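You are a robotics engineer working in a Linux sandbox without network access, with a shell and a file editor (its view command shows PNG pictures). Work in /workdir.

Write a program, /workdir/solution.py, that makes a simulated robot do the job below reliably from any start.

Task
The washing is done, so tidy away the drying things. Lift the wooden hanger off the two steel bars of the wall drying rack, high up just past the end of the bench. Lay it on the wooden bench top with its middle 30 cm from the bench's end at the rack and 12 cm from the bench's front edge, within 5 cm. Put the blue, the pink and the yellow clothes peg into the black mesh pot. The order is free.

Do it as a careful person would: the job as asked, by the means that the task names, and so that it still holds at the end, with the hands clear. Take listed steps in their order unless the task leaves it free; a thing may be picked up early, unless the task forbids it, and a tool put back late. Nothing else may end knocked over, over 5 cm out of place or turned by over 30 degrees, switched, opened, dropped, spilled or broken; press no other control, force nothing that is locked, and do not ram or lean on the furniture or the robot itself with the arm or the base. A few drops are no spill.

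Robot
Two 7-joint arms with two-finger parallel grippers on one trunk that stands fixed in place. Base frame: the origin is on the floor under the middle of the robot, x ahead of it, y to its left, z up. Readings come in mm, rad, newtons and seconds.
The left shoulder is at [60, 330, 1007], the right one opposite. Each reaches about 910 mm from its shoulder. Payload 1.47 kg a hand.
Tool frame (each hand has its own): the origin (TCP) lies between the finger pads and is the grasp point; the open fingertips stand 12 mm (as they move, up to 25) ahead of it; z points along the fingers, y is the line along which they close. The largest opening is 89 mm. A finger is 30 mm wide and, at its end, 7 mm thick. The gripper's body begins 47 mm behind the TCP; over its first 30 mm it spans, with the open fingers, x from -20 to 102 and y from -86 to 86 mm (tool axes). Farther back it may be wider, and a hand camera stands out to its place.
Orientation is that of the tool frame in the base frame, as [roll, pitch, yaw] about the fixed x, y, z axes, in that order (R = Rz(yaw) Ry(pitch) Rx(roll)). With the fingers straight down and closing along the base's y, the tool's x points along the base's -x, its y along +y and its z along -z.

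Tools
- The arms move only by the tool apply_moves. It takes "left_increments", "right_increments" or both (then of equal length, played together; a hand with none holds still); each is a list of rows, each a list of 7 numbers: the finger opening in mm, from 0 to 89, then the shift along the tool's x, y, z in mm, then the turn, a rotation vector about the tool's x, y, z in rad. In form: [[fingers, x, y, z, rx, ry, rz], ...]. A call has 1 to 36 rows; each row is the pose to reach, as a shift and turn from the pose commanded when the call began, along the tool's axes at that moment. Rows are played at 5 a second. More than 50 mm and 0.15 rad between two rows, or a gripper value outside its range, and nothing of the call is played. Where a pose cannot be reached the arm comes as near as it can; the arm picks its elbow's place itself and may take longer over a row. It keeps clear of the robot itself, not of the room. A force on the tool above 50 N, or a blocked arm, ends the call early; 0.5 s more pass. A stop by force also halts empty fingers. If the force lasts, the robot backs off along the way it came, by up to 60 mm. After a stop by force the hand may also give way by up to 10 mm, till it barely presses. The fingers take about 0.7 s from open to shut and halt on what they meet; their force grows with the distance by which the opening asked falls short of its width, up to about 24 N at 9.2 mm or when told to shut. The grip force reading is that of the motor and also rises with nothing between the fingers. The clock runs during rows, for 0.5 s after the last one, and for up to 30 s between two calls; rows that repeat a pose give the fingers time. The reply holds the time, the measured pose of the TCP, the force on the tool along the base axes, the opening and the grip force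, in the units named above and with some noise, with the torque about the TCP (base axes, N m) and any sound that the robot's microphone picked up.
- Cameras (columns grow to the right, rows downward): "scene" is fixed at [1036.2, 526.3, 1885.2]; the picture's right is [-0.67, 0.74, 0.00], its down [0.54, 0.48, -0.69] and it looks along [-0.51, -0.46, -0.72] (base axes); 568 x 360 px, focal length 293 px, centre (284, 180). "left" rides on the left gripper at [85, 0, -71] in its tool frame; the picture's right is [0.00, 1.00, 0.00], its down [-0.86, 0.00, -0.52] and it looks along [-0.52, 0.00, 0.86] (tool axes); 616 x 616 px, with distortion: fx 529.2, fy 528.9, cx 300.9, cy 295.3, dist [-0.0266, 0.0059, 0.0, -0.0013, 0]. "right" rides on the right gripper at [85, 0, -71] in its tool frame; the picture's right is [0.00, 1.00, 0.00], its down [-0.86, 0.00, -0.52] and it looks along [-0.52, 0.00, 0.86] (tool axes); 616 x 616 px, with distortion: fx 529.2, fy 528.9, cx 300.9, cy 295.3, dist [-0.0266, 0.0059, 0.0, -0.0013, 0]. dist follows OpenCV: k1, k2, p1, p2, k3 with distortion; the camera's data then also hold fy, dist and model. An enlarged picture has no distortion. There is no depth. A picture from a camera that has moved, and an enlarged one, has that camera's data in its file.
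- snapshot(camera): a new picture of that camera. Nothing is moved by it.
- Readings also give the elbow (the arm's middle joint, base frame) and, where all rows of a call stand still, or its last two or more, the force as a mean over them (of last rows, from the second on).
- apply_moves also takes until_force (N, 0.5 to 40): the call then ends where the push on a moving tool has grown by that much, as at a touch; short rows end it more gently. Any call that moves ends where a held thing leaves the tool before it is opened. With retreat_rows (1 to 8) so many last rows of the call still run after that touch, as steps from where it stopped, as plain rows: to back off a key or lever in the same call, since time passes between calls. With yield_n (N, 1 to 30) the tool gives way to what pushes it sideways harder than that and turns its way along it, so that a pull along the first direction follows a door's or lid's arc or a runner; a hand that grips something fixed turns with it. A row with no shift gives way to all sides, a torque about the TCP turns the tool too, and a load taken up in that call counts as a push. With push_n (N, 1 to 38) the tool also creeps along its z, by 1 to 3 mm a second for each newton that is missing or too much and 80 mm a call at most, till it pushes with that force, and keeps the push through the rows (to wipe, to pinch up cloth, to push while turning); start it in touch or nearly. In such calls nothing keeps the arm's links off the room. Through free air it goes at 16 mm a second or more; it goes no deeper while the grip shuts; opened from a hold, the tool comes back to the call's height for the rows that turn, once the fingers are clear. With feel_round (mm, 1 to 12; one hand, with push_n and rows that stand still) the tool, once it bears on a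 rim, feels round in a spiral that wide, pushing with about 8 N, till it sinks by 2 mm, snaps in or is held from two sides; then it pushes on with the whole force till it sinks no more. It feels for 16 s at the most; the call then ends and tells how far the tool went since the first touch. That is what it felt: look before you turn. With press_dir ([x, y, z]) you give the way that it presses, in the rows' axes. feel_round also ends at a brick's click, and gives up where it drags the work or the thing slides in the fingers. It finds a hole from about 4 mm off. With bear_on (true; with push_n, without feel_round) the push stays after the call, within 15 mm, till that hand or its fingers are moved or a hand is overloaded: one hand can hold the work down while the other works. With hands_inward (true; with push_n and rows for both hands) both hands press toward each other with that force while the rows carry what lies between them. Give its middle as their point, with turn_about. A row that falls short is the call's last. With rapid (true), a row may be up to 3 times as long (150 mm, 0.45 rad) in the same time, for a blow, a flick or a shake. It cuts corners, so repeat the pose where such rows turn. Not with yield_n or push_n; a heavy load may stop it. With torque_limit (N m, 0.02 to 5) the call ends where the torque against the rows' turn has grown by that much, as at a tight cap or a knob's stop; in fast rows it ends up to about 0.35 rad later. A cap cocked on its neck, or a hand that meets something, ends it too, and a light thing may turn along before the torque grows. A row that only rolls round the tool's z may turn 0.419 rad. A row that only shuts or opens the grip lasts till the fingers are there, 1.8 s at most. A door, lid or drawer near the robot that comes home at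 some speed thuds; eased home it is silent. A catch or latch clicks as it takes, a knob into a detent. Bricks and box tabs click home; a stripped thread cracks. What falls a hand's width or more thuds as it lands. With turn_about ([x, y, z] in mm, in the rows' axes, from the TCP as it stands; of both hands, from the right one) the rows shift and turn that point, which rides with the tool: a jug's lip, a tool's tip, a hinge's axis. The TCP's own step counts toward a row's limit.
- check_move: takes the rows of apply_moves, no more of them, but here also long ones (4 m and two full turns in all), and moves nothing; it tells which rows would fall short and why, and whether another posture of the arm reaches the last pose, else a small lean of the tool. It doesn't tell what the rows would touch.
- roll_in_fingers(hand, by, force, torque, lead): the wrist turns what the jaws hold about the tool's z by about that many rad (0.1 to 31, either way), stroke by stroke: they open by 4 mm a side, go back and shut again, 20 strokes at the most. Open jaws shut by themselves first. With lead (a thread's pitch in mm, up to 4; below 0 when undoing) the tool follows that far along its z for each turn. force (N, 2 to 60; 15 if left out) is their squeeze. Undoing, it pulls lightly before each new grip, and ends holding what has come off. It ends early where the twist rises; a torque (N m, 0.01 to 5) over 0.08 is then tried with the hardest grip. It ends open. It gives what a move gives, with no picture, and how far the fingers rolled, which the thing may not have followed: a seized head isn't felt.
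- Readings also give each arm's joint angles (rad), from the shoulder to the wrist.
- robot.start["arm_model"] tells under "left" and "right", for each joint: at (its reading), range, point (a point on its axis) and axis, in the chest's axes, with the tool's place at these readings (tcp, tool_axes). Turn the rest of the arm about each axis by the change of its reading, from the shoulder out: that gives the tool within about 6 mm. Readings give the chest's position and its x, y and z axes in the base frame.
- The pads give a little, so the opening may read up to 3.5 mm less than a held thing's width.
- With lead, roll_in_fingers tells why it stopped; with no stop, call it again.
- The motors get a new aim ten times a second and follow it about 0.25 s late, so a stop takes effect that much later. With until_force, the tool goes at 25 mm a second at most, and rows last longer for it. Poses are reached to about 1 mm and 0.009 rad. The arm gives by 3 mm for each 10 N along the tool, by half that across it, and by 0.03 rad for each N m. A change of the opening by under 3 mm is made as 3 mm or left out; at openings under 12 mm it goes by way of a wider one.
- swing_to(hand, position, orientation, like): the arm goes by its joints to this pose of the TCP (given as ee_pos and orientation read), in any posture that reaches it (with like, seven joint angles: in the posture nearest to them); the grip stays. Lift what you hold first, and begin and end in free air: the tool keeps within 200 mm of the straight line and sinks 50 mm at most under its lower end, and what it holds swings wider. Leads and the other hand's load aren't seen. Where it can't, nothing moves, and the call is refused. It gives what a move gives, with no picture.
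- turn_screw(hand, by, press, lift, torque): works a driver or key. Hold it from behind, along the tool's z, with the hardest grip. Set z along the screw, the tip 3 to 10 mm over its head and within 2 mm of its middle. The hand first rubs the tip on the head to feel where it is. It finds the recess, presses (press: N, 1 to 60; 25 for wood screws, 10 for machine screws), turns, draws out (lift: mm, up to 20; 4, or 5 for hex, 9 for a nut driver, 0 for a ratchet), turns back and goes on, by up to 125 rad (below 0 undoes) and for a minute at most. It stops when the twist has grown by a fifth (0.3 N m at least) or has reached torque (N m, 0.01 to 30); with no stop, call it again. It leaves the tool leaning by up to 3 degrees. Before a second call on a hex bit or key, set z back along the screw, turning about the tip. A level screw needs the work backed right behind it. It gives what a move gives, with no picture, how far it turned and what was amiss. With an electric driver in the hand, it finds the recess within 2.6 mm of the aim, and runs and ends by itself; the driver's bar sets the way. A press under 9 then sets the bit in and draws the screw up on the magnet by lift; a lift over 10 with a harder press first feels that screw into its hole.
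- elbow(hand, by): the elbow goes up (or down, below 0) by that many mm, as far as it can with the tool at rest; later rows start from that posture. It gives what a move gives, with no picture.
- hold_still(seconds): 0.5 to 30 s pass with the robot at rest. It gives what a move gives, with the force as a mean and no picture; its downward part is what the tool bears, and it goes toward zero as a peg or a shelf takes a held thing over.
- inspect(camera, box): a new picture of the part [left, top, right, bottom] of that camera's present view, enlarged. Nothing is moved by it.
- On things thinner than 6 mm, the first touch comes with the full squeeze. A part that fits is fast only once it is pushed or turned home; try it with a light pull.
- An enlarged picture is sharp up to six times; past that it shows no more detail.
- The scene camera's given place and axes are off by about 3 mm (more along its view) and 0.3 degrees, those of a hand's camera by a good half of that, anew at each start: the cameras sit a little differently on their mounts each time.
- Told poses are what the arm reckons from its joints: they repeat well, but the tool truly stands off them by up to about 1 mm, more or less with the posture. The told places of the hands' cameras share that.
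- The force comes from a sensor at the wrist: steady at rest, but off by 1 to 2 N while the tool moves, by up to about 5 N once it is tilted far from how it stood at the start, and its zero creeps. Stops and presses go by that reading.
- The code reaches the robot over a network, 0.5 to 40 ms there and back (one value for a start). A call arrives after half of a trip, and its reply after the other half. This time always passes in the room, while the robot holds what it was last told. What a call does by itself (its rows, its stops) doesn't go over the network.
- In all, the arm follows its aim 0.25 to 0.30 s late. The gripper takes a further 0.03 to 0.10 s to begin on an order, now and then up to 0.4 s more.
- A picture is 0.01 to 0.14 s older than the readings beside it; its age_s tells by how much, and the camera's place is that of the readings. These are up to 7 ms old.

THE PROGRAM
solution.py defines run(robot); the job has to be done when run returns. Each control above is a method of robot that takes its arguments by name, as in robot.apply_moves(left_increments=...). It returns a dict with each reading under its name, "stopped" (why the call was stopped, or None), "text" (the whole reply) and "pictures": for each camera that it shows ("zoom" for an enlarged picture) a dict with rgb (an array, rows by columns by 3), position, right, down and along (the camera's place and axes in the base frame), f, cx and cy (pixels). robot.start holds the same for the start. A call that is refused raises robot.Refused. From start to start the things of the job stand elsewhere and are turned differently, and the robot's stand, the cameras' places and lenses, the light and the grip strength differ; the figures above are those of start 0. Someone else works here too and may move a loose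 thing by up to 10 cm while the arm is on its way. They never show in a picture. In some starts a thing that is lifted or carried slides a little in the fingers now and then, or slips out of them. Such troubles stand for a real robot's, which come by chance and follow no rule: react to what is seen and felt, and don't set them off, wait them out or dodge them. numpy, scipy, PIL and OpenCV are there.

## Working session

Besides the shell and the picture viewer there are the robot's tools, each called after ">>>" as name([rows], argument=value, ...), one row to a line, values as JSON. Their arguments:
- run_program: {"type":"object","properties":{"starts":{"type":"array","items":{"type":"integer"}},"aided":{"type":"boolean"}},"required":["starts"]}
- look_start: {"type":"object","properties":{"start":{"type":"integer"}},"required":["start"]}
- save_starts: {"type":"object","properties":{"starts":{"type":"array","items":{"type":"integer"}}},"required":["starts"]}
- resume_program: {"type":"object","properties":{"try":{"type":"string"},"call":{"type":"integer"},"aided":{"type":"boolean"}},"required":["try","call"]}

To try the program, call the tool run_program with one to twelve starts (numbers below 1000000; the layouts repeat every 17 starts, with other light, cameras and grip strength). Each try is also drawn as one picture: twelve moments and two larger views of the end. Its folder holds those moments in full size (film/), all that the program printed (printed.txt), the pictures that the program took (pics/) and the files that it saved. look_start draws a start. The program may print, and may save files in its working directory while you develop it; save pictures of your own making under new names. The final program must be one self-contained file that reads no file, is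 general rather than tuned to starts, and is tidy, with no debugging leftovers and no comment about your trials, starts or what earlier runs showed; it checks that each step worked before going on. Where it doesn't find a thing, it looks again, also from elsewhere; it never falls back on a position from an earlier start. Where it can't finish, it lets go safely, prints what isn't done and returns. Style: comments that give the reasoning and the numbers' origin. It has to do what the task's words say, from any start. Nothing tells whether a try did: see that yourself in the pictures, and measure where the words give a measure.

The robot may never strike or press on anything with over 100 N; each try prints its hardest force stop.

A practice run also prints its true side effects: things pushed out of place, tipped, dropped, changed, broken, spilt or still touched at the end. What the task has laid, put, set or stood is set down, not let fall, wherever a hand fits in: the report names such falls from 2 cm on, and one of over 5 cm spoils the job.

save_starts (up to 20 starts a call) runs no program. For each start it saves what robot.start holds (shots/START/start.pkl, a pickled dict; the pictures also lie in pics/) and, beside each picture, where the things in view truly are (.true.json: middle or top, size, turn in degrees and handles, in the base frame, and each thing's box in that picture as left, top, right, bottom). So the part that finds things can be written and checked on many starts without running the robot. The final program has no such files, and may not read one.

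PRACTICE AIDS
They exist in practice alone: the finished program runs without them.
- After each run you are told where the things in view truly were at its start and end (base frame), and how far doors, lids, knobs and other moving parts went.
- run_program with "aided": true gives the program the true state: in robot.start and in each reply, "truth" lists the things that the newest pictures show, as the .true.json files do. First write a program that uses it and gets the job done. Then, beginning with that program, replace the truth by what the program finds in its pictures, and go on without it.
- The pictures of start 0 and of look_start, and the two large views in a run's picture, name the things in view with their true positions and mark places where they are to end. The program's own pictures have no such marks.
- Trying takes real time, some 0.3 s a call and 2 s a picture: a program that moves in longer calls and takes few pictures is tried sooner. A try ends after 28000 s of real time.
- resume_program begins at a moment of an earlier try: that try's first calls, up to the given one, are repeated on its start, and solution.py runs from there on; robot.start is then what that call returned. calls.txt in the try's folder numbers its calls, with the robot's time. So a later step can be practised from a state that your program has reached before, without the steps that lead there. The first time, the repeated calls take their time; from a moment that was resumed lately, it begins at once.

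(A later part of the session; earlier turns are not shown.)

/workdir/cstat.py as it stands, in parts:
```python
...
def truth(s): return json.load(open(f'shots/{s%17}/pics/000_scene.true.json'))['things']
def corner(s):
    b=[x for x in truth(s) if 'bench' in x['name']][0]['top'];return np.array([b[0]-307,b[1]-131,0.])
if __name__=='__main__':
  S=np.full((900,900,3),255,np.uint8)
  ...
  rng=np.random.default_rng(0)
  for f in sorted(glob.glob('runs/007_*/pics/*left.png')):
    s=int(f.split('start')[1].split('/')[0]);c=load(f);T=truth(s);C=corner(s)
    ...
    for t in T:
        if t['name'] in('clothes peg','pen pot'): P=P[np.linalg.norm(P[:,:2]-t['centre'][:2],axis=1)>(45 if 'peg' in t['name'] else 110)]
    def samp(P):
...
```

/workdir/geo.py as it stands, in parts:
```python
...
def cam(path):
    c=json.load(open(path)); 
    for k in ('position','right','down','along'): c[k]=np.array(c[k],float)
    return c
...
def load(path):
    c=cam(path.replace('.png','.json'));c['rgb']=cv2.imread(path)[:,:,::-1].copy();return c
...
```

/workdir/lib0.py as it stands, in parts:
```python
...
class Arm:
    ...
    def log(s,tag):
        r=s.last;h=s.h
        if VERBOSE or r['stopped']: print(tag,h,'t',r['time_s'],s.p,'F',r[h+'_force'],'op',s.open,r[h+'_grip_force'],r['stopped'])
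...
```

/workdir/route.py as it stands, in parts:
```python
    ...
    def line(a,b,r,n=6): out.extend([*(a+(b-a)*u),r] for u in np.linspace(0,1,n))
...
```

View /workdir/pics/m.png

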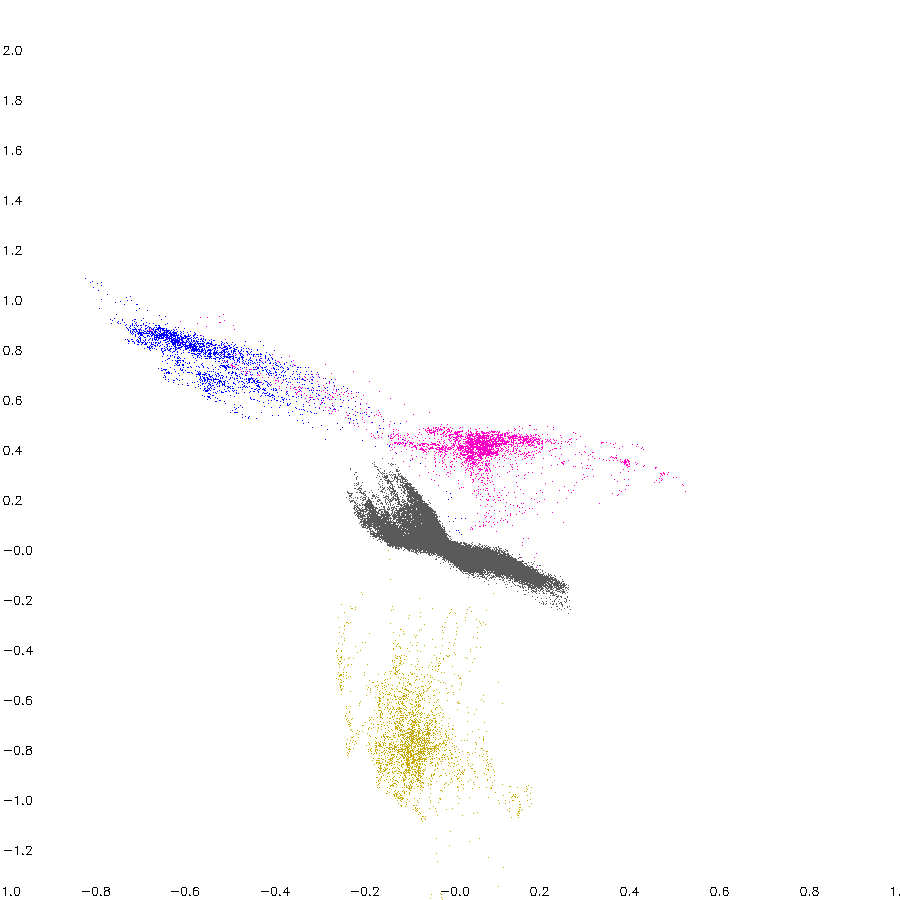

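```bash
cd /workdir; mkdir -p src
cat > src/1_base.py <<'E'
"""Put three clothes pegs into the mesh pot, then lay the hanger from the rack on the bench.

The left hand measures the bench and clears the pegs, which may lie where the hanger is to go.
The right hand, which starts beneath the rack, then fetches the hanger. Each thing is found in the
hand cameras' pictures, looked at once more just before it is touched, and checked afterwards.

Lengths are in mm; a pose is a 4 x 4 matrix. The bench frame has its origin on the bench top, at
the corner of the front edge and the rack end: x runs toward the wall, y along the front edge.
"""
import itertools

import cv2
import numpy as np
from scipy.optimize import least_squares
from scipy.spatial.transform import Rotation

UP = np.array([0.0, 0.0, 1.0])

# The furniture, in the bench frame, triangulated from pictures. Where the bench stands relative
# to the robot is measured at each start.
BENCH_HEIGHT = 850.0
PRESS_BASE = ((325, 50, 0), (740, 640, 78))          # boxes: lowest and highest corner
PRESS_LID = ((465, 100, 0), (740, 600, 490))
RACK_RODS = (((209, -61, 586), (209, -737, 586)),    # the two bars and the arm that bears them
             ((471, -61, 586), (471, -737, 586)),
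             ((170, -72, 570), (760, -72, 570)))
ROD_RADIUS = 8.0
RACK_MIDDLE = np.array([340.0, -155.0, 595.0])       # between the bars' free ends, just over them

# The task: 12 cm from the front edge, 30 cm from the end, within 5 cm.
HANGER_GOAL = np.array([120.0, 300.0])
HANGER_TOLERANCE = 50.0
COLOURS = ("blue", "pink", "yellow")

# The things' own sizes, measured in pictures.
POT_RADIUS, POT_HEIGHT = 40.0, 98.0
PEG_HEIGHT = 10.0
HANGER_THICKNESS = 11.0
# Half of the hanger's wooden bow. The origin is the middle of the hanger's bounding box, x runs
# along the trouser bar and y toward the hook.
BOW_OUTER = np.array([(0, 25.5), (10, 25), (30, 19), (60, 3.5), (120, -28), (172, -55)])
BOW_INNER = np.array([(0, -14.5), (20, -15), (35, -17), (48, -21), (60, -27), (120, -56), (162, -76)])
TROUSER_BAR_Y, TROUSER_BAR_RADIUS, TROUSER_BAR_END = -89.0, 4.0, 163.0


class Trouble(Exception):
    """A step did not work out; the message says how."""


class Slipped(Trouble):
    """The held thing has left the fingers."""


# ---------------------------------------------------------------- poses

def pose(position=(0, 0, 0), turn=(0, 0, 0)):
    """The pose with this position and rotation vector."""
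    matrix = np.eye(4)
    matrix[:3, :3] = cv2.Rodrigues(np.array(turn, float))[0]
    matrix[:3, 3] = position
    return matrix


def turn_of(matrix):
    return Rotation.from_matrix(matrix[:3, :3]).as_rotvec()


def inverse(matrix):
    return np.linalg.inv(matrix)


def place(matrix, points):
    """Points given in a pose's own axes, in the axes that the pose is given in."""
    return np.asarray(points, float) @ matrix[:3, :3].T + matrix[:3, 3]


def raised(matrix, height):
    return pose(height * UP) @ matrix


def heading(matrix):
    return np.arctan2(matrix[1, 0], matrix[0, 0])


def gap(first, second):
    """Distance and angle between two poses."""
    step = inverse(first) @ second
    return np.linalg.norm(step[:3, 3]), np.linalg.norm(turn_of(step))


def pointing(azimuth, lean, sideways=0.0):
    """Tool attitude, in degrees: fingers down, camera toward the azimuth, then the fingers swung
    by `lean` toward the camera's side and by `sideways` along their closing line."""
    azimuth, lean, sideways = np.radians([azimuth, lean, sideways])
    return (pose(turn=(0, 0, azimuth)) @ pose(turn=(sideways, 0, 0)) @ pose(turn=(0, -lean, 0))
            @ pose(turn=(np.pi, 0, 0)))


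def grid(*axes):
    return np.stack(np.meshgrid(*axes, indexing="ij"), -1).reshape(-1, len(axes)).astype(float)


def span(half, step):
    return np.arange(-half, half + step / 2, step)


def circle(radius, height, count):
    angles = np.arange(count) * 2 * np.pi / count
    return np.column_stack([radius * np.cos(angles), radius * np.sin(angles), np.full(count, height)])


def fingertip(opening):
    """How far the tips stand ahead of the TCP. They swing on 55 mm links: 12 mm when wide open,
    25 mm at an opening of 18 mm."""
    return np.sqrt(55.0 ** 2 - (opening / 2 - 9) ** 2) - 30.0


def finger_corners(opening, side):
    """Corners of one finger's pad (30 x 7 mm, 38 mm long) and of the links behind it."""
    tip, half = fingertip(opening), opening / 2
    section = ((half, tip), (half + 7, tip), (half + 12, tip - 30), (half + 32, tip - 58),
               (half + 42, tip - 80), (half, tip - 38))
    return np.array([(x, side * y, z) for y, z in section for x in (-15, 15)])


E
cat > src/2_see.py <<'E'
# ---------------------------------------------------------------- pictures

def ramp(value, low, high):
    return np.clip((value - low) / (high - low), 0, 1).astype(np.float32)


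class View:
    """One picture of a hand camera, with colours made independent of light and exposure."""

    def __init__(self, picture, tool, opening):
        self.camera = picture
        self.position = np.array(picture["position"], float)
        self.axes = np.column_stack([picture["right"], picture["down"], picture["along"]])
        self.log = np.log(cv2.GaussianBlur(picture["rgb"].astype(np.float32), (0, 0), 0.8) + 8)

        covered = np.zeros(self.log.shape[:2], np.uint8)
        for side in (-1, 1):
            outline = cv2.convexHull(self.project(place(tool, finger_corners(opening, side))).astype(np.int32))
            cv2.fillConvexPoly(covered, outline, 1)
        self.free = cv2.dilate(covered, np.ones((15, 15), np.uint8)) == 0

        # Bench, floor and wall fill the brighter part of any picture and are all beige. Red / green,
        # blue / green and brightness are taken as logarithms, relative to that beige.
        red, green, blue = np.moveaxis(self.log, 2, 0)
        beige = self.free & (green >= np.percentile(green[self.free], 40))
        self.redness, self.blueness, self.light = (
            value - np.median(value[beige]) for value in (red - green, blue - green, green))

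    def project(self, points):
        local = (points - self.position) @ self.axes
        depth = np.maximum(local[..., 2], 1.0)
        x, y = np.clip(local[..., 0] / depth, -1.5, 1.5), np.clip(local[..., 1] / depth, -1.5, 1.5)
        k1, k2, p1, p2, k3 = self.camera.get("dist", (0, 0, 0, 0, 0))
        square = x * x + y * y
        scale = 1 + square * (k1 + square * (k2 + square * k3))
        x, y = (x * scale + 2 * p1 * x * y + p2 * (square + 2 * x * x),
                y * scale + 2 * p2 * x * y + p1 * (square + 2 * y * y))
        focal = self.camera["f"]
        return np.stack([self.camera["cx"] + focal * x,
                         self.camera["cy"] + self.camera.get("fy", focal) * y], -1)

    def on_level(self, pixel, height):
        """Where a pixel's ray meets this height. Distortion, a few pixels, is left out."""
        ray = self.axes @ [pixel[0] - self.camera["cx"], pixel[1] - self.camera["cy"], self.camera["f"]]
        return self.position + ray * (height - self.position[2]) / min(ray[2], -1e-6)

    def sample(self, image, points):
        """The image's values at an n x m array of points; NaN off the picture or on a finger."""
        image = np.where(self.free, image, np.nan).astype(np.float32)
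        return cv2.remap(image, self.project(points).astype(np.float32), None, cv2.INTER_LINEAR,
                         borderMode=cv2.BORDER_CONSTANT, borderValue=np.nan)

    def likeness(self, kind):
        """0 to 1 for each pixel. The ramps lie in the gaps between the things' measured
        (redness, blueness): wood from (-.15, .25) in glare to (.25, -.15) in shade, blue
        (-.6, .8), pink (.05, .42), yellow (-.1, -.75), grey and black (-.15, .4)."""
        red, blue, light = self.redness, self.blueness, self.light
        if kind == "blue":
            return ramp(-red, 0.17, 0.35) * ramp(blue, 0.35, 0.55) * ramp(light + blue, -0.9, -0.5)
        if kind == "pink":
            return ramp(blue + 0.9 * red, 0.17, 0.32) * ramp(red, -0.25, -0.12) * ramp(light + 1.5 * red, -0.75, -0.45)
        if kind == "yellow":
            return ramp(-blue - red, 0.25, 0.5) * ramp(light, -1.3, -0.9)
        if kind == "pot":                       # dark and grey, whereas shade on wood stays warm
            return ramp(blue - light, 0.5, 1.1)
        # The hanger is dark red-brown; the towel beside it is as red, but lighter.
        return ramp(red + 0.5 * blue, 0.1, 0.25) * ramp(-light, 0.5, 0.85)


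class Pattern:
    """Points on a thing and points just beside it, to be matched against a likeness image."""

    def __init__(self, inside, outside, needed):
        """A match with less than the `needed` share of the points in view is marked down."""
        self.points = np.vstack([inside, outside])
        self.count = len(inside)
        self.needed = needed

    def search(self, view, likeness, frame, shifts, yaws):
        """Best (score, pose) among these shifts and yaws in the frame's plane; 1 is perfect."""
        best = (-1.0, frame)
        offsets = shifts @ frame[:3, :2].T
        for yaw in yaws:
            points = place(frame @ pose(turn=(0, 0, yaw)), self.points)
            values = view.sample(likeness, offsets[:, None] + points)
            seen, values = ~np.isnan(values), np.nan_to_num(values)
            on, off = (values[:, part].sum(1) / np.maximum(seen[:, part].sum(1), 1)
                       for part in (slice(self.count), slice(self.count, None)))
            scores = (on - off) * np.minimum(1, seen.mean(1) / self.needed) ** 2
            k = scores.argmax()
            if scores[k] > best[0]:
                best = (scores[k], frame @ pose((*shifts[k], 0), (0, 0, yaw)))
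        return best

    def polish(self, view, likeness, frame, reach, degrees):
        """The same search nearby, in steps a sixth of the reach."""
        steps = span(reach, reach / 6)
        yaws = np.radians(span(degrees, degrees / 6)) if degrees else [0.0]
        return self.search(view, likeness, frame, grid(steps, steps), yaws)


def both_sides(points, axis):
    mirror = np.ones(3)
    mirror[axis] = -1
    return np.vstack([points, points * mirror])


def peg_line(xs, ys, zs):
    return both_sides(np.column_stack(np.broadcast_arrays(xs, ys, zs)), 1)


# A peg is a V, 60 mm long, 8 mm wide at its jaws (x = -30) and 27 mm at its handles. Its origin is
# on the surface under its middle. After a fall it may lie on one arm, as a bar 10 mm wide.
PEG_X = np.linspace(-28, 28, 15)
PEG_EDGE = np.interp(PEG_X, (-30, 30), (4, 13.3))
PEG_FLAT = Pattern(
    np.vstack([peg_line(PEG_X, PEG_EDGE - 1.5, PEG_HEIGHT), peg_line([-9, -6, 6, 9, 12], [4, 4.5, 5.5, 6, 7], PEG_HEIGHT)]),
    np.vstack([peg_line(PEG_X, PEG_EDGE + 5, 6), peg_line([-34, -34, 34, 34, 20, 26], [1, 4, 10, 13, 1, 3], 7)]), 0.9)
PEG_ON_ARM = Pattern(
    peg_line(PEG_X, 2.5, 2 * PEG_EDGE),
    np.vstack([peg_line(PEG_X, 11, PEG_EDGE), peg_line([-35, -38, 36, 39], 2, [4, 4, 14, 14])]), 0.9)
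PEG_HELD = Pattern(PEG_FLAT.points[:PEG_FLAT.count], PEG_FLAT.points[PEG_FLAT.count:], 0.5)

# The pot's mesh lets the bench shine through; its wire rim and its floor are solid black.
POT_RIM = circle(POT_RADIUS - 1.7, POT_HEIGHT - 1.5, 48)
POT_WHOLE = Pattern(np.vstack([POT_RIM, circle(20, 4, 8), circle(33, 4, 24)]),
                    np.vstack([circle(POT_RADIUS + 5, POT_HEIGHT, 48), circle(POT_RADIUS + 6, 0, 24)]), 0.75)
POT_MOUTH = Pattern(POT_RIM, np.vstack([circle(POT_RADIUS + 1.7, POT_HEIGHT - 1.5, 48),
                                        circle(POT_RADIUS - 5.5, POT_HEIGHT - 1.5, 24)]), 0.5)


def bow_edge(corners, outward, xs):
    """Points on an edge of the bow, with the directions that lead out of the wood."""
    ys, ahead, behind = (np.interp(xs + step, corners[:, 0], corners[:, 1]) for step in (0, 2, -2))
    normals = outward * np.column_stack([behind - ahead, np.full(len(xs), 4.0), np.zeros(len(xs))])
    return (both_sides(np.column_stack([xs, ys, np.zeros(len(xs))]), 0),
            both_sides(normals / np.linalg.norm(normals, axis=1, keepdims=True), 0))


def bar_edge(outward):
    points = grid(span(150, 20), [TROUSER_BAR_Y + outward * TROUSER_BAR_RADIUS], [0])
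    return points, np.tile([0.0, outward, 0.0], (len(points), 1))


HANGER_EDGE, HANGER_NORMAL = (np.vstack(part) for part in zip(
    bow_edge(BOW_OUTER, 1, np.arange(8, 168, 8.0)), bow_edge(BOW_INNER, -1, np.arange(4, 150, 8.0)),
    bar_edge(1), bar_edge(-1)))
ON_BOW = HANGER_EDGE[:, 1] > TROUSER_BAR_Y + 10
HANGER = Pattern((HANGER_EDGE - 9 * HANGER_NORMAL)[ON_BOW][::2], (HANGER_EDGE + 11 * HANGER_NORMAL)[ON_BOW][::2], 0.6)
HANGER_POINTS = np.vstack([HANGER_EDGE, circle(23, 0, 12) + (0, 70, 0),       # with hook and tips
                           both_sides(np.array([(176, -60, 0), (167, -78, 0), (TROUSER_BAR_END, -92, 0)]), 0)])


def bench_corner(views, guess, reach, yaws, step):
    """(score, frame) of the best right-angled corner near the guess, at the bench's height.

    The pictures are laid on that height. An edge counts only where each picture that shows the
    spot has it, which rules out lines on the floor; summing along 250 mm of each edge brings out
    the front edge, whose contrast with the floor is slight."""
    ticks = np.arange(-reach, reach + 250 + step, step)
    length, count = int(250 / step), int(2 * reach / step)
    sheet = grid(ticks, ticks, [0]).reshape(len(ticks), len(ticks), 3)
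    best = (-1.0, guess)
    for yaw in yaws:
        frame = guess @ pose(turn=(0, 0, yaw))
        laid = [np.dstack([view.sample(view.log[..., channel], place(frame, sheet)) for channel in range(3)])
                for view in views]
        strengths = []
        for axis in (0, 1):
            jumps = [np.linalg.norm(np.gradient(cv2.blur(image, (5, 1) if axis == 0 else (1, 5)), axis=axis), axis=2)
                     for image in laid]
            jump = np.nan_to_num(np.fmin.reduce(jumps))
            total = np.cumsum(jump / (jump + 0.04), axis=1 - axis)     # 0.04: twice the wood's grain
            ahead = total[:count, length:length + count] if axis == 0 else total[length:length + count, :count]
            strengths.append((ahead - total[:count, :count]) / length)
        scores = np.sqrt(np.maximum(strengths[0] * strengths[1], 0))
        i, j = np.unravel_index(scores.argmax(), scores.shape)
        if scores[i, j] > best[0]:
            best = (scores[i, j], frame @ pose((ticks[i], ticks[j], 0)))
    return best


def find_bench(views, guess):
    """The bench frame, if its corner lies within 200 mm and 24 degrees of the guess; else None."""
    frame = bench_corner(views, guess, 200, np.radians(span(24, 1.0)), 3.0)[1]
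    score, frame = bench_corner(views, frame, 12, np.radians(span(1.5, 0.25)), 1.5)
    return frame if score > 0.4 else None


def find_pot(view, frame, xs, ys):
    """(score, pose) of the pot, looked for at these shifts from a frame on the bench top."""
    likeness = view.likeness("pot")
    blurred = cv2.GaussianBlur(likeness, (0, 0), 1.5)
    found = POT_WHOLE.search(view, blurred, frame, grid(xs, ys), [0.0])[1]
    score, found = POT_WHOLE.polish(view, likeness, found, 4, 0)
    return score, POT_MOUTH.polish(view, likeness, found, 3, 0)[1]


def find_peg(view, colour, height, possible):
    """(score, pose) of the best peg of this colour on the bench, where possible(point) allows."""
    likeness = view.likeness(colour)
    patches = cv2.morphologyEx(((likeness > 0.5) & view.free).astype(np.uint8), cv2.MORPH_CLOSE,
                               np.ones((9, 9), np.uint8))
    _, _, stats, centres = cv2.connectedComponentsWithStats(patches)
    order = [k for k in 1 + np.argsort(-stats[1:, cv2.CC_STAT_AREA]) if stats[k, cv2.CC_STAT_AREA] >= 40]
    spots = [spot for spot in (view.on_level(centres[k], height + PEG_HEIGHT) for k in order) if possible(spot)]
    best = (0.0, None)
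    for spot, (pattern, weight) in itertools.product(spots[:4], ((PEG_FLAT, 1.0), (PEG_ON_ARM, 0.7))):
        found = pattern.search(view, likeness, pose((*spot[:2], height)), grid(span(16, 2), span(16, 2)),
                               np.radians(np.arange(0, 360, 10)))[1]
        score, found = pattern.polish(view, cv2.GaussianBlur(likeness, (0, 0), 1.2), found, 3, 6)
        if weight * score > best[0]:            # a bar also fits one arm of a V, so it counts less
            best = (weight * score, found)
    return best


def fit_hanger(views, guess, stiffness, reaches):
    """(share of the visible outline that fits, pose): the outline drawn onto the pictures' edges.

    Edges are looked for within each of the `reaches` in turn. `stiffness` holds the pose to the
    guess: six weights, per mm and per degree, in the hanger's axes."""
    likenesses = [view.likeness("hanger") for view in views]
    change, share = np.zeros(6), 0.0

    def moved(change):
        return guess @ pose(change[:3], np.radians(change[3:]))

    def against_outline(change, eyes, rays, index):
        """How far outside the outline each ray passes. The bow's rounded flank, seen aslant, shows
        beyond its middle plane as an edge 2 mm off that plane would."""
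        back = inverse(moved(change))
        eyes, rays = place(back, eyes), rays @ back[:3, :3].T
        slopes = rays / rays[:, 2:]
        normals = HANGER_NORMAL[index]
        outside = ((eyes - slopes * eyes[:, 2:] - HANGER_EDGE[index]) * normals).sum(1)
        return outside - 2.0 * np.abs((slopes * normals).sum(1))

    for reach in reaches:
        offsets = span(reach + 2, 0.5)
        lines = place(moved(change), HANGER_EDGE[:, None] + offsets[:, None] * HANGER_NORMAL[:, None])
        eyes, rays, index, visible = [], [], [], 0
        for view, likeness in zip(views, likenesses):
            values = view.sample(likeness, lines)
            seen = ~np.isnan(values).any(1)
            values = cv2.blur(np.nan_to_num(values), (3, 1))
            fall = values[:, :-4] - values[:, 4:]                    # from wood to not wood within 2 mm
            at = (fall * (1 - 0.4 * np.abs(offsets[2:-2]) / reach)).argmax(1)
            good = np.flatnonzero(seen & (fall[np.arange(len(at)), at] > 0.4))
            eyes.append(np.tile(view.position, (len(good), 1)))
            rays.append(lines[good, at[good] + 2] - view.position)
            index.append(good)
            visible += seen.sum()
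        found = np.vstack(eyes), np.vstack(rays), np.concatenate(index)
        if len(found[2]) < 15:
            return 0.0, guess
        change = least_squares(lambda c: np.r_[against_outline(c, *found), c * stiffness], change,
                               loss="soft_l1", f_scale=max(0.7, reach / 8)).x
        share = (np.abs(against_outline(change, *found)) < 2).sum() / visible
    return share, moved(change)


def find_hanger(view, frame, xs, ys, yaws, stiffness):
    """(share that fits, pose) of the hanger, looked for in and then near the frame's plane."""
    likeness = cv2.GaussianBlur(view.likeness("hanger"), (0, 0), 4)
    score, found = HANGER.search(view, likeness, frame, grid(xs, ys), np.radians(yaws))
    if score < 0.35:
        return 0.0, found
    return fit_hanger([view], HANGER.polish(view, likeness, found, 9, 6)[1], stiffness, (16, 12, 8, 4, 3))


E
cat > tsee.py <<'E'
import glob,sys,time,json
exec(open('src/1_base.py').read()+open('src/2_see.py').read())
import geo
from cstat import truth,corner
def getview(f,opening=89):
    c=geo.load(f);R=np.column_stack([c['right'],c['down'],c['along']])
    Rc=np.array([[0,1,0],[-.856,0,-.517],[-.517,0,.856]]).T
    T=np.eye(4);T[:3,:3]=R@Rc.T;T[:3,3]=c['position']-T[:3,:3]@[85,0,-71]
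    return View(c,T,opening)
def benchframe(s): return pose(corner(s)+850*UP,(0,0,-np.pi/4))
if __name__=='__main__':
  for d in sorted(glob.glob('runs/007_*'))[:int(sys.argv[1])]:
    s=int(d.split('start')[1]);fs=sorted(glob.glob(d+'/pics/*left.png'))[1:];V=[getview(f,89 if i<3 else 50) for i,f in enumerate(fs)];T=truth(s);Bt=benchframe(s)
    t0=time.time();g=pose((270,0,850),(0,0,-np.pi/4))
    s1,f1=bench_corner(V[:2],g,200,np.radians(span(24,1.)),3.);s2,f2=bench_corner(V[:2],f1,12,np.radians(span(1.5,.25)),1.5)
    e=inverse(Bt)@f2;out=f'{s:2d} bench {s1:.2f} {s2:.2f} {e[:2,3].round(1)} {np.degrees(heading(e)):.2f} t{time.time()-t0:.1f}'
    pot=np.array([t for t in T if t['name']=='pen pot'][0]['centre']);t0=time.time()
    for v in V[:3]:
        sc,f=find_pot(v,Bt,np.arange(20,330,4.),np.arange(20,800,4.));out+=f' | pot {sc:.2f} {np.linalg.norm(f[:2,3]-pot[:2]):.1f}'
    print(out,f't{time.time()-t0:.1f}');t0=time.time()
    def poss(p):
        q=place(inverse(Bt),p);return -25<q[0]<320 and -25<q[1]<800
    for col in COLOURS:
        out='    '+col[:4]
        for v in V:
            sc,f=find_peg(v,col,850,poss)
            if f is None: out+=' | -';continue
            t=min([t for t in T if t['name']=='clothes peg'],key=lambda t:np.linalg.norm(f[:2,3]-t['centre'][:2]))
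            e=inverse(pose(t['centre'],(0,0,np.radians(t['yaw']))))@f
            out+=f' | {sc:.2f} {e[0,3]:.0f},{e[1,3]:.0f},{np.degrees(heading(e)):.0f}'
        print(out)
E
time python3 tsee.py 12
```

```text
 1 bench 0.18 0.12 [-232.8 -199.9] -15.50 t0.9 | pot 0.10 295.3 | pot 0.28 51.3 | pot 0.79 3.7 t0.5
    blue | - | 0.81 1,3,-0 | 0.88 2,4,-0 | 0.99 -0,2,-0 | 0.91 -0,2,1 | 0.07 35,15,-137
    pink | 0.97 -3,-2,-0 | 0.96 -3,-2,-0 | 0.89 -4,-4,-0 | 1.00 -0,-2,-0 | 1.00 1,-2,-0 | 0.95 -1,-2,-0
    yell | 0.95 2,1,0 | 0.97 2,1,0 | 0.96 4,1,0 | - | 1.00 1,2,0 | 1.00 2,2,0
10 bench 0.21 0.00 [-259.2 -148.8] -16.50 t0.8 | pot 0.13 344.1 | pot 0.59 3.0 | pot 0.77 1.7 t0.4
    blue | - | 0.13 33,-10,131 | 0.79 1,2,0 | 0.99 0,3,0 | - | -
    pink | 0.96 -2,3,-0 | 0.97 -1,2,-0 | 0.33 -35,2,152 | 0.18 6,-1,1 | 1.00 0,3,-0 | 0.05 -29,-9,-177
    yell | - | 0.95 2,0,-1 | 0.96 1,-1,-1 | 0.50 -18,1,-1 | - | 1.00 3,0,-1
12 bench 0.22 0.00 [-256.5 -153.3] -15.50 t0.9 | pot 0.11 317.3 | pot 0.52 4.3 | pot 0.89 0.7 t0.5
    blue | 0.83 -2,-1,1 | 0.90 -1,-1,-0 | 0.90 1,-0,1 | 0.99 -1,-0,-0 | 0.17 -42,-5,-168 | 0.96 -1,-0,-0
    pink | 0.97 -2,-0,-0 | 0.97 -1,-1,-0 | 0.88 2,-0,-0 | 0.23 -26,8,46 | 1.00 -2,-1,-0 | 0.74 4,-1,-4
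    yell | 0.94 -0,-1,0 | 0.97 0,-0,0 | 0.93 -2,1,-1 | - | 0.21 -34,-0,164 | 1.00 1,-1,0
16 bench 0.25 0.00 [-316.8  -84.8] -19.50 t0.8 | pot 0.21 256.1 | pot 0.29 47.8 | pot 0.93 0.5 t0.5
    blue | 0.90 -1,-1,0 | 0.86 1,-0,0 | 0.89 1,1,0 | 0.99 1,-1,0 | - | -
    pink | 0.94 1,-0,0 | 0.96 -0,-1,0 | 0.52 10,-17,-11 | 0.05 126,-45,21 | 1.00 -1,0,0 | 0.35 14,1,0
    yell | 0.97 0,-0,1 | 0.95 -1,-1,-0 | - | - | 1.00 -2,0,1 | 1.00 -1,1,-0
 2 bench 0.22 0.00 [-258.4 -132.7] -17.50 t0.9 | pot 0.16 346.2 | pot 0.39 5.7 | pot 0.91 1.5 t0.5
    blue | 0.83 -3,-2,-0 | 0.86 -0,-1,-0 | 0.72 4,-2,-0 | 0.98 -0,0,-0 | 0.71 -5,-2,-1 | -
    pink | 0.92 3,1,0 | 0.85 -1,-0,1 | 0.56 -22,-1,-3 | 0.23 2,4,-0 | 1.00 -0,-1,0 | 0.29 -44,106,-18
    yell | - | 0.97 -3,-2,1 | 0.96 -1,-1,-1 | - | - | 1.00 -0,-0,0
 3 bench 0.19 0.21 [-229.9  -83.5] -17.25 t0.9 | pot 0.20 254.7 | pot 0.38 1.5 | pot 0.76 2.7 t0.5
    blue | 0.91 1,-1,1 | 0.86 1,-2,1 | 0.82 2,-2,-0 | 0.99 2,-1,1 | 0.10 35,18,20 | 0.69 -2,-0,2
    pink | 0.42 -1,-15,-172 | 0.93 -1,3,-0 | 0.91 -1,2,-0 | 0.28 20,17,7 | 1.00 -1,1,-0 | 0.07 -25,-0,-2
    yell | 0.97 -1,2,-0 | 0.96 0,2,-0 | - | 0.99 -0,1,-0 | - | 1.00 0,0,-0
 4 bench 0.21 0.00 [-261.7 -144.3] -17.50 t0.9 | pot 0.08 219.1 | pot 0.57 2.2 | pot 0.77 2.0 t0.5
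    blue | - | 0.89 -1,-0,-0 | 0.82 -1,-1,-0 | 0.99 -1,-2,-0 | - | -
    pink | 0.95 -2,1,-0 | 0.97 -2,1,-0 | 0.96 -3,1,-0 | 0.41 -0,1,-3 | 1.00 -2,-0,1 | 1.00 -2,-0,-0
    yell | 0.69 -16,-0,1 | 0.97 -2,-1,0 | 0.96 -2,-1,0 | 0.11 37,17,175 | 1.00 -1,-2,0 | 1.00 -2,-2,0
 5 bench 0.18 0.19 [-225.6 -132.4] -20.75 t0.9 | pot 0.18 360.2 | pot 0.20 380.3 | pot 0.72 4.9 t0.5
    blue | 0.94 2,3,1 | 0.90 3,2,-0 | 0.89 3,1,-0 | 1.00 1,2,-0 | - | -
    pink | 0.19 5,7,-1 | 0.58 1,2,9 | 0.90 -0,5,-0 | 0.13 -5,4,-162 | 1.00 -2,3,-0 | 0.08 120,-17,-50
    yell | 0.92 -4,1,-0 | 0.97 -3,2,-1 | 0.39 -33,3,179 | 0.33 -35,2,165 | - | 1.00 -3,1,-1
 6 bench 0.26 0.00 [-267.3  -84.8] -19.50 t1.0 | pot 0.05 478.5 | pot 0.40 3.4 | pot 0.77 2.6 t0.5
    blue | - | 0.89 -4,2,1 | 0.87 -4,0,-0 | 0.99 -2,2,-0 | - | -
    pink | 0.58 -21,-2,-1 | 0.92 -1,-3,-0 | 0.93 -0,-3,-0 | 0.99 -0,-3,-1 | 0.99 -0,-2,-0 | -
    yell | 0.96 -1,3,-0 | 0.97 -3,4,-0 | - | - | - | 1.00 1,2,-0
 7 bench 0.26 0.00 [-269.7  -80.1] -20.50 t1.0 | pot 0.19 259.4 | pot 0.60 3.9 | pot 0.71 2.6 t0.5
    blue | 0.92 -4,-0,-0 | 0.87 -3,1,-0 | 0.88 -4,2,-1 | 0.99 -2,-1,-0 | - | -
    pink | 0.21 3,4,-2 | 0.93 1,3,0 | 0.95 1,2,0 | 0.08 -9,1,-162 | 0.99 1,2,0 | -
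    yell | 0.94 2,2,-1 | 0.96 3,1,-1 | - | 0.24 29,-4,60 | - | 1.00 1,1,-0
 8 bench 0.20 0.00 [-258.1 -137.8] -19.50 t1.0 | pot 0.17 377.0 | pot 0.25 58.6 | pot 0.75 3.7 t0.5
    blue | 0.88 1,3,-0 | 0.85 2,2,-0 | 0.87 2,2,-0 | 0.99 1,2,-0 | - | -
    pink | 0.13 6,-0,1 | 0.91 -3,-3,0 | 0.96 -2,-2,0 | 0.14 1,-0,-0 | 1.00 0,-2,0 | 0.77 1,-2,2
    yell | - | 0.96 -0,3,-0 | 0.96 0,3,-0 | - | 1.00 -1,1,-0 | 1.00 -1,1,-0
 9 bench 0.21 0.17 [-237.1  -92. ] -17.00 t1.1 | pot 0.08 463.4 | pot 0.63 5.8 | pot 0.76 2.0 t0.6
    blue | - | 0.51 5,4,-1 | 0.81 3,3,-1 | 0.98 1,2,-0 | - | 0.23 21,1,95
    pink | 0.84 4,-4,0 | 0.95 0,-2,0 | 0.96 1,-1,0 | 0.19 7,-1,-0 | 1.00 2,-0,0 | 0.14 -35,-12,107
    yell | - | 0.90 3,3,2 | 0.88 1,3,0 | 0.53 7,-9,177 | 0.32 19,23,174 | 0.99 0,2,0
real	0m44.228s
user	0m41.800s
sys	0m2.746s
```

```bash
cd /workdir && ls -la . src runs && cat src/1_base.py
```

```text
.:
total 92
drwxr-xr-x  7 agent agent 4096 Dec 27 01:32 .
drwxr-xr-x 22 root  root  4096 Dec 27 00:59 ..
-rw-r--r--  1 agent agent 1879 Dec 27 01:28 cstat.py
-rw-r--r--  1 agent agent 1364 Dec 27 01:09 exp1.py
-rw-r--r--  1 agent agent  929 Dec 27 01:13 exp2.py
-rw-r--r--  1 agent agent 2829 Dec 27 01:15 exp3.py
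-rw-r--r--  1 agent agent 1037 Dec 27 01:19 exp4.py
-rw-r--r--  1 agent agent  451 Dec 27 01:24 exp5.py
-rw-r--r--  1 agent agent 1523 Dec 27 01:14 geo.py
-rw-r--r--  1 agent agent 4998 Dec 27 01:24 lib0.py
-rw-r--r--  1 agent agent  834 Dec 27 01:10 mont.py
drwxr-xr-x  2 agent agent 4096 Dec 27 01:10 pics
-rw-r--r--  1 agent agent 1670 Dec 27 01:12 route.py
drwxr-xr-x 20 agent agent 4096 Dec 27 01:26 runs
drwxr-xr-x 19 agent agent 4096 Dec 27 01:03 shots
-rw-r--r--  1 agent agent  588 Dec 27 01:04 show.py
-rw-r--r--  1 agent agent 5459 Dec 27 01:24 solution.py
drwxr-xr-x  2 agent agent 4096 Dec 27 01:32 src
drwxr-xr-x  3 agent agent 4096 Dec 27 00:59 start0
-rw-r--r--  1 agent agent 1843 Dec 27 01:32 tsee.py

runs:
total 80
drwxr-xr-x 20 agent agent 4096 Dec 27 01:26 .
drwxr-xr-x  7 agent agent 4096 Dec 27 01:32 ..
drwxr-xr-x  4 agent agent 4096 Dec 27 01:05 002_start0
drwxr-xr-x  4 agent agent 4096 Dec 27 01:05 002_start8
drwxr-xr-x  4 agent agent 4096 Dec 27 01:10 003_start0
drwxr-xr-x  4 agent agent 4096 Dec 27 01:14 004_start0
drwxr-xr-x  4 agent agent 4096 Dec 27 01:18 005_start0
drwxr-xr-x  4 agent agent 4096 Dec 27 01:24 006_start0
drwxr-xr-x  4 agent agent 4096 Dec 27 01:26 007_start1
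drwxr-xr-x  4 agent agent 4096 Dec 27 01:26 007_start10
drwxr-xr-x  4 agent agent 4096 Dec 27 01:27 007_start12
drwxr-xr-x  4 agent agent 4096 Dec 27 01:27 007_start16
drwxr-xr-x  4 agent agent 4096 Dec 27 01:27 007_start2
drwxr-xr-x  4 agent agent 4096 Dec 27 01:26 007_start3
drwxr-xr-x  4 agent agent 4096 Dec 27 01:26 007_start4
drwxr-xr-x  4 agent agent 4096 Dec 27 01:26 007_start5
drwxr-xr-x  4 agent agent 4096 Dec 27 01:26 007_start6
drwxr-xr-x  4 agent agent 4096 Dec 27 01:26 007_start7
drwxr-xr-x  4 agent agent 4096 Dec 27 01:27 007_start8
drwxr-xr-x  4 agent agent 4096 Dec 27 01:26 007_start9

src:
total 32
drwxr-xr-x 2 agent agent  4096 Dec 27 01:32 .
drwxr-xr-x 7 agent agent  4096 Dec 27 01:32 ..
-rw-r--r-- 1 agent agent  4609 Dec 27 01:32 1_base.py
-rw-r--r-- 1 agent agent 14634 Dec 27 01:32 2_see.py
"""Put three clothes pegs into the mesh pot, then lay the hanger from the rack on the bench.

The left hand measures the bench and clears the pegs, which may lie where the hanger is to go.
The right hand, which starts beneath the rack, then fetches the hanger. Each thing is found in the
hand cameras' pictures, looked at once more just before it is touched, and checked afterwards.

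Lengths are in mm; a pose is a 4 x 4 matrix. The bench frame has its origin on the bench top, at
the corner of the front edge and the rack end: x runs toward the wall, y along the front edge.
"""
import itertools

import cv2
import numpy as np
from scipy.optimize import least_squares
from scipy.spatial.transform import Rotation

UP = np.array([0.0, 0.0, 1.0])

# The furniture, in the bench frame, triangulated from pictures. Where the bench stands relative
# to the robot is measured at each start.
BENCH_HEIGHT = 850.0
PRESS_BASE = ((325, 50, 0), (740, 640, 78))          # boxes: lowest and highest corner
PRESS_LID = ((465, 100, 0), (740, 600, 490))
RACK_RODS = (((209, -61, 586), (209, -737, 586)),    # the two bars and the arm that bears them
             ((471, -61, 586), (471, -737, 586)),
             ((170, -72, 570), (760, -72, 570)))
ROD_RADIUS = 8.0
RACK_MIDDLE = np.array([340.0, -155.0, 595.0])       # between the bars' free ends, just over them

# The task: 12 cm from the front edge, 30 cm from the end, within 5 cm.
HANGER_GOAL = np.array([120.0, 300.0])
HANGER_TOLERANCE = 50.0
COLOURS = ("blue", "pink", "yellow")

# The things' own sizes, measured in pictures.
POT_RADIUS, POT_HEIGHT = 40.0, 98.0
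PEG_HEIGHT = 10.0
HANGER_THICKNESS = 11.0
# Half of the hanger's wooden bow. The origin is the middle of the hanger's bounding box, x runs
# along the trouser bar and y toward the hook.
BOW_OUTER = np.array([(0, 25.5), (10, 25), (30, 19), (60, 3.5), (120, -28), (172, -55)])
BOW_INNER = np.array([(0, -14.5), (20, -15), (35, -17), (48, -21), (60, -27), (120, -56), (162, -76)])
TROUSER_BAR_Y, TROUSER_BAR_RADIUS, TROUSER_BAR_END = -89.0, 4.0, 163.0


class Trouble(Exception):
    """A step did not work out; the message says how."""


class Slipped(Trouble):
    """The held thing has left the fingers."""


# ---------------------------------------------------------------- poses

def pose(position=(0, 0, 0), turn=(0, 0, 0)):
    """The pose with this position and rotation vector."""
    matrix = np.eye(4)
    matrix[:3, :3] = cv2.Rodrigues(np.array(turn, float))[0]
    matrix[:3, 3] = position
    return matrix


def turn_of(matrix):
    return Rotation.from_matrix(matrix[:3, :3]).as_rotvec()


def inverse(matrix):
    return np.linalg.inv(matrix)


def place(matrix, points):
    """Points given in a pose's own axes, in the axes that the pose is given in."""
    return np.asarray(points, float) @ matrix[:3, :3].T + matrix[:3, 3]


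def raised(matrix, height):
    return pose(height * UP) @ matrix


def heading(matrix):
    return np.arctan2(matrix[1, 0], matrix[0, 0])


def gap(first, second):
    """Distance and angle between two poses."""
    step = inverse(first) @ second
    return np.linalg.norm(step[:3, 3]), np.linalg.norm(turn_of(step))


def pointing(azimuth, lean, sideways=0.0):
    """Tool attitude, in degrees: fingers down, camera toward the azimuth, then the fingers swung
    by `lean` toward the camera's side and by `sideways` along their closing line."""
    azimuth, lean, sideways = np.radians([azimuth, lean, sideways])
    return (pose(turn=(0, 0, azimuth)) @ pose(turn=(sideways, 0, 0)) @ pose(turn=(0, -lean, 0))
            @ pose(turn=(np.pi, 0, 0)))


def grid(*axes):
    return np.stack(np.meshgrid(*axes, indexing="ij"), -1).reshape(-1, len(axes)).astype(float)


def span(half, step):
    return np.arange(-half, half + step / 2, step)


def circle(radius, height, count):
    angles = np.arange(count) * 2 * np.pi / count
    return np.column_stack([radius * np.cos(angles), radius * np.sin(angles), np.full(count, height)])


def fingertip(opening):
    """How far the tips stand ahead of the TCP. They swing on 55 mm links: 12 mm when wide open,
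    25 mm at an opening of 18 mm."""
    return np.sqrt(55.0 ** 2 - (opening / 2 - 9) ** 2) - 30.0


def finger_corners(opening, side):
    """Corners of one finger's pad (30 x 7 mm, 38 mm long) and of the links behind it."""
    tip, half = fingertip(opening), opening / 2
    section = ((half, tip), (half + 7, tip), (half + 12, tip - 30), (half + 32, tip - 58),
               (half + 42, tip - 80), (half, tip - 38))
    return np.array([(x, side * y, z) for y, z in section for x in (-15, 15)])
```

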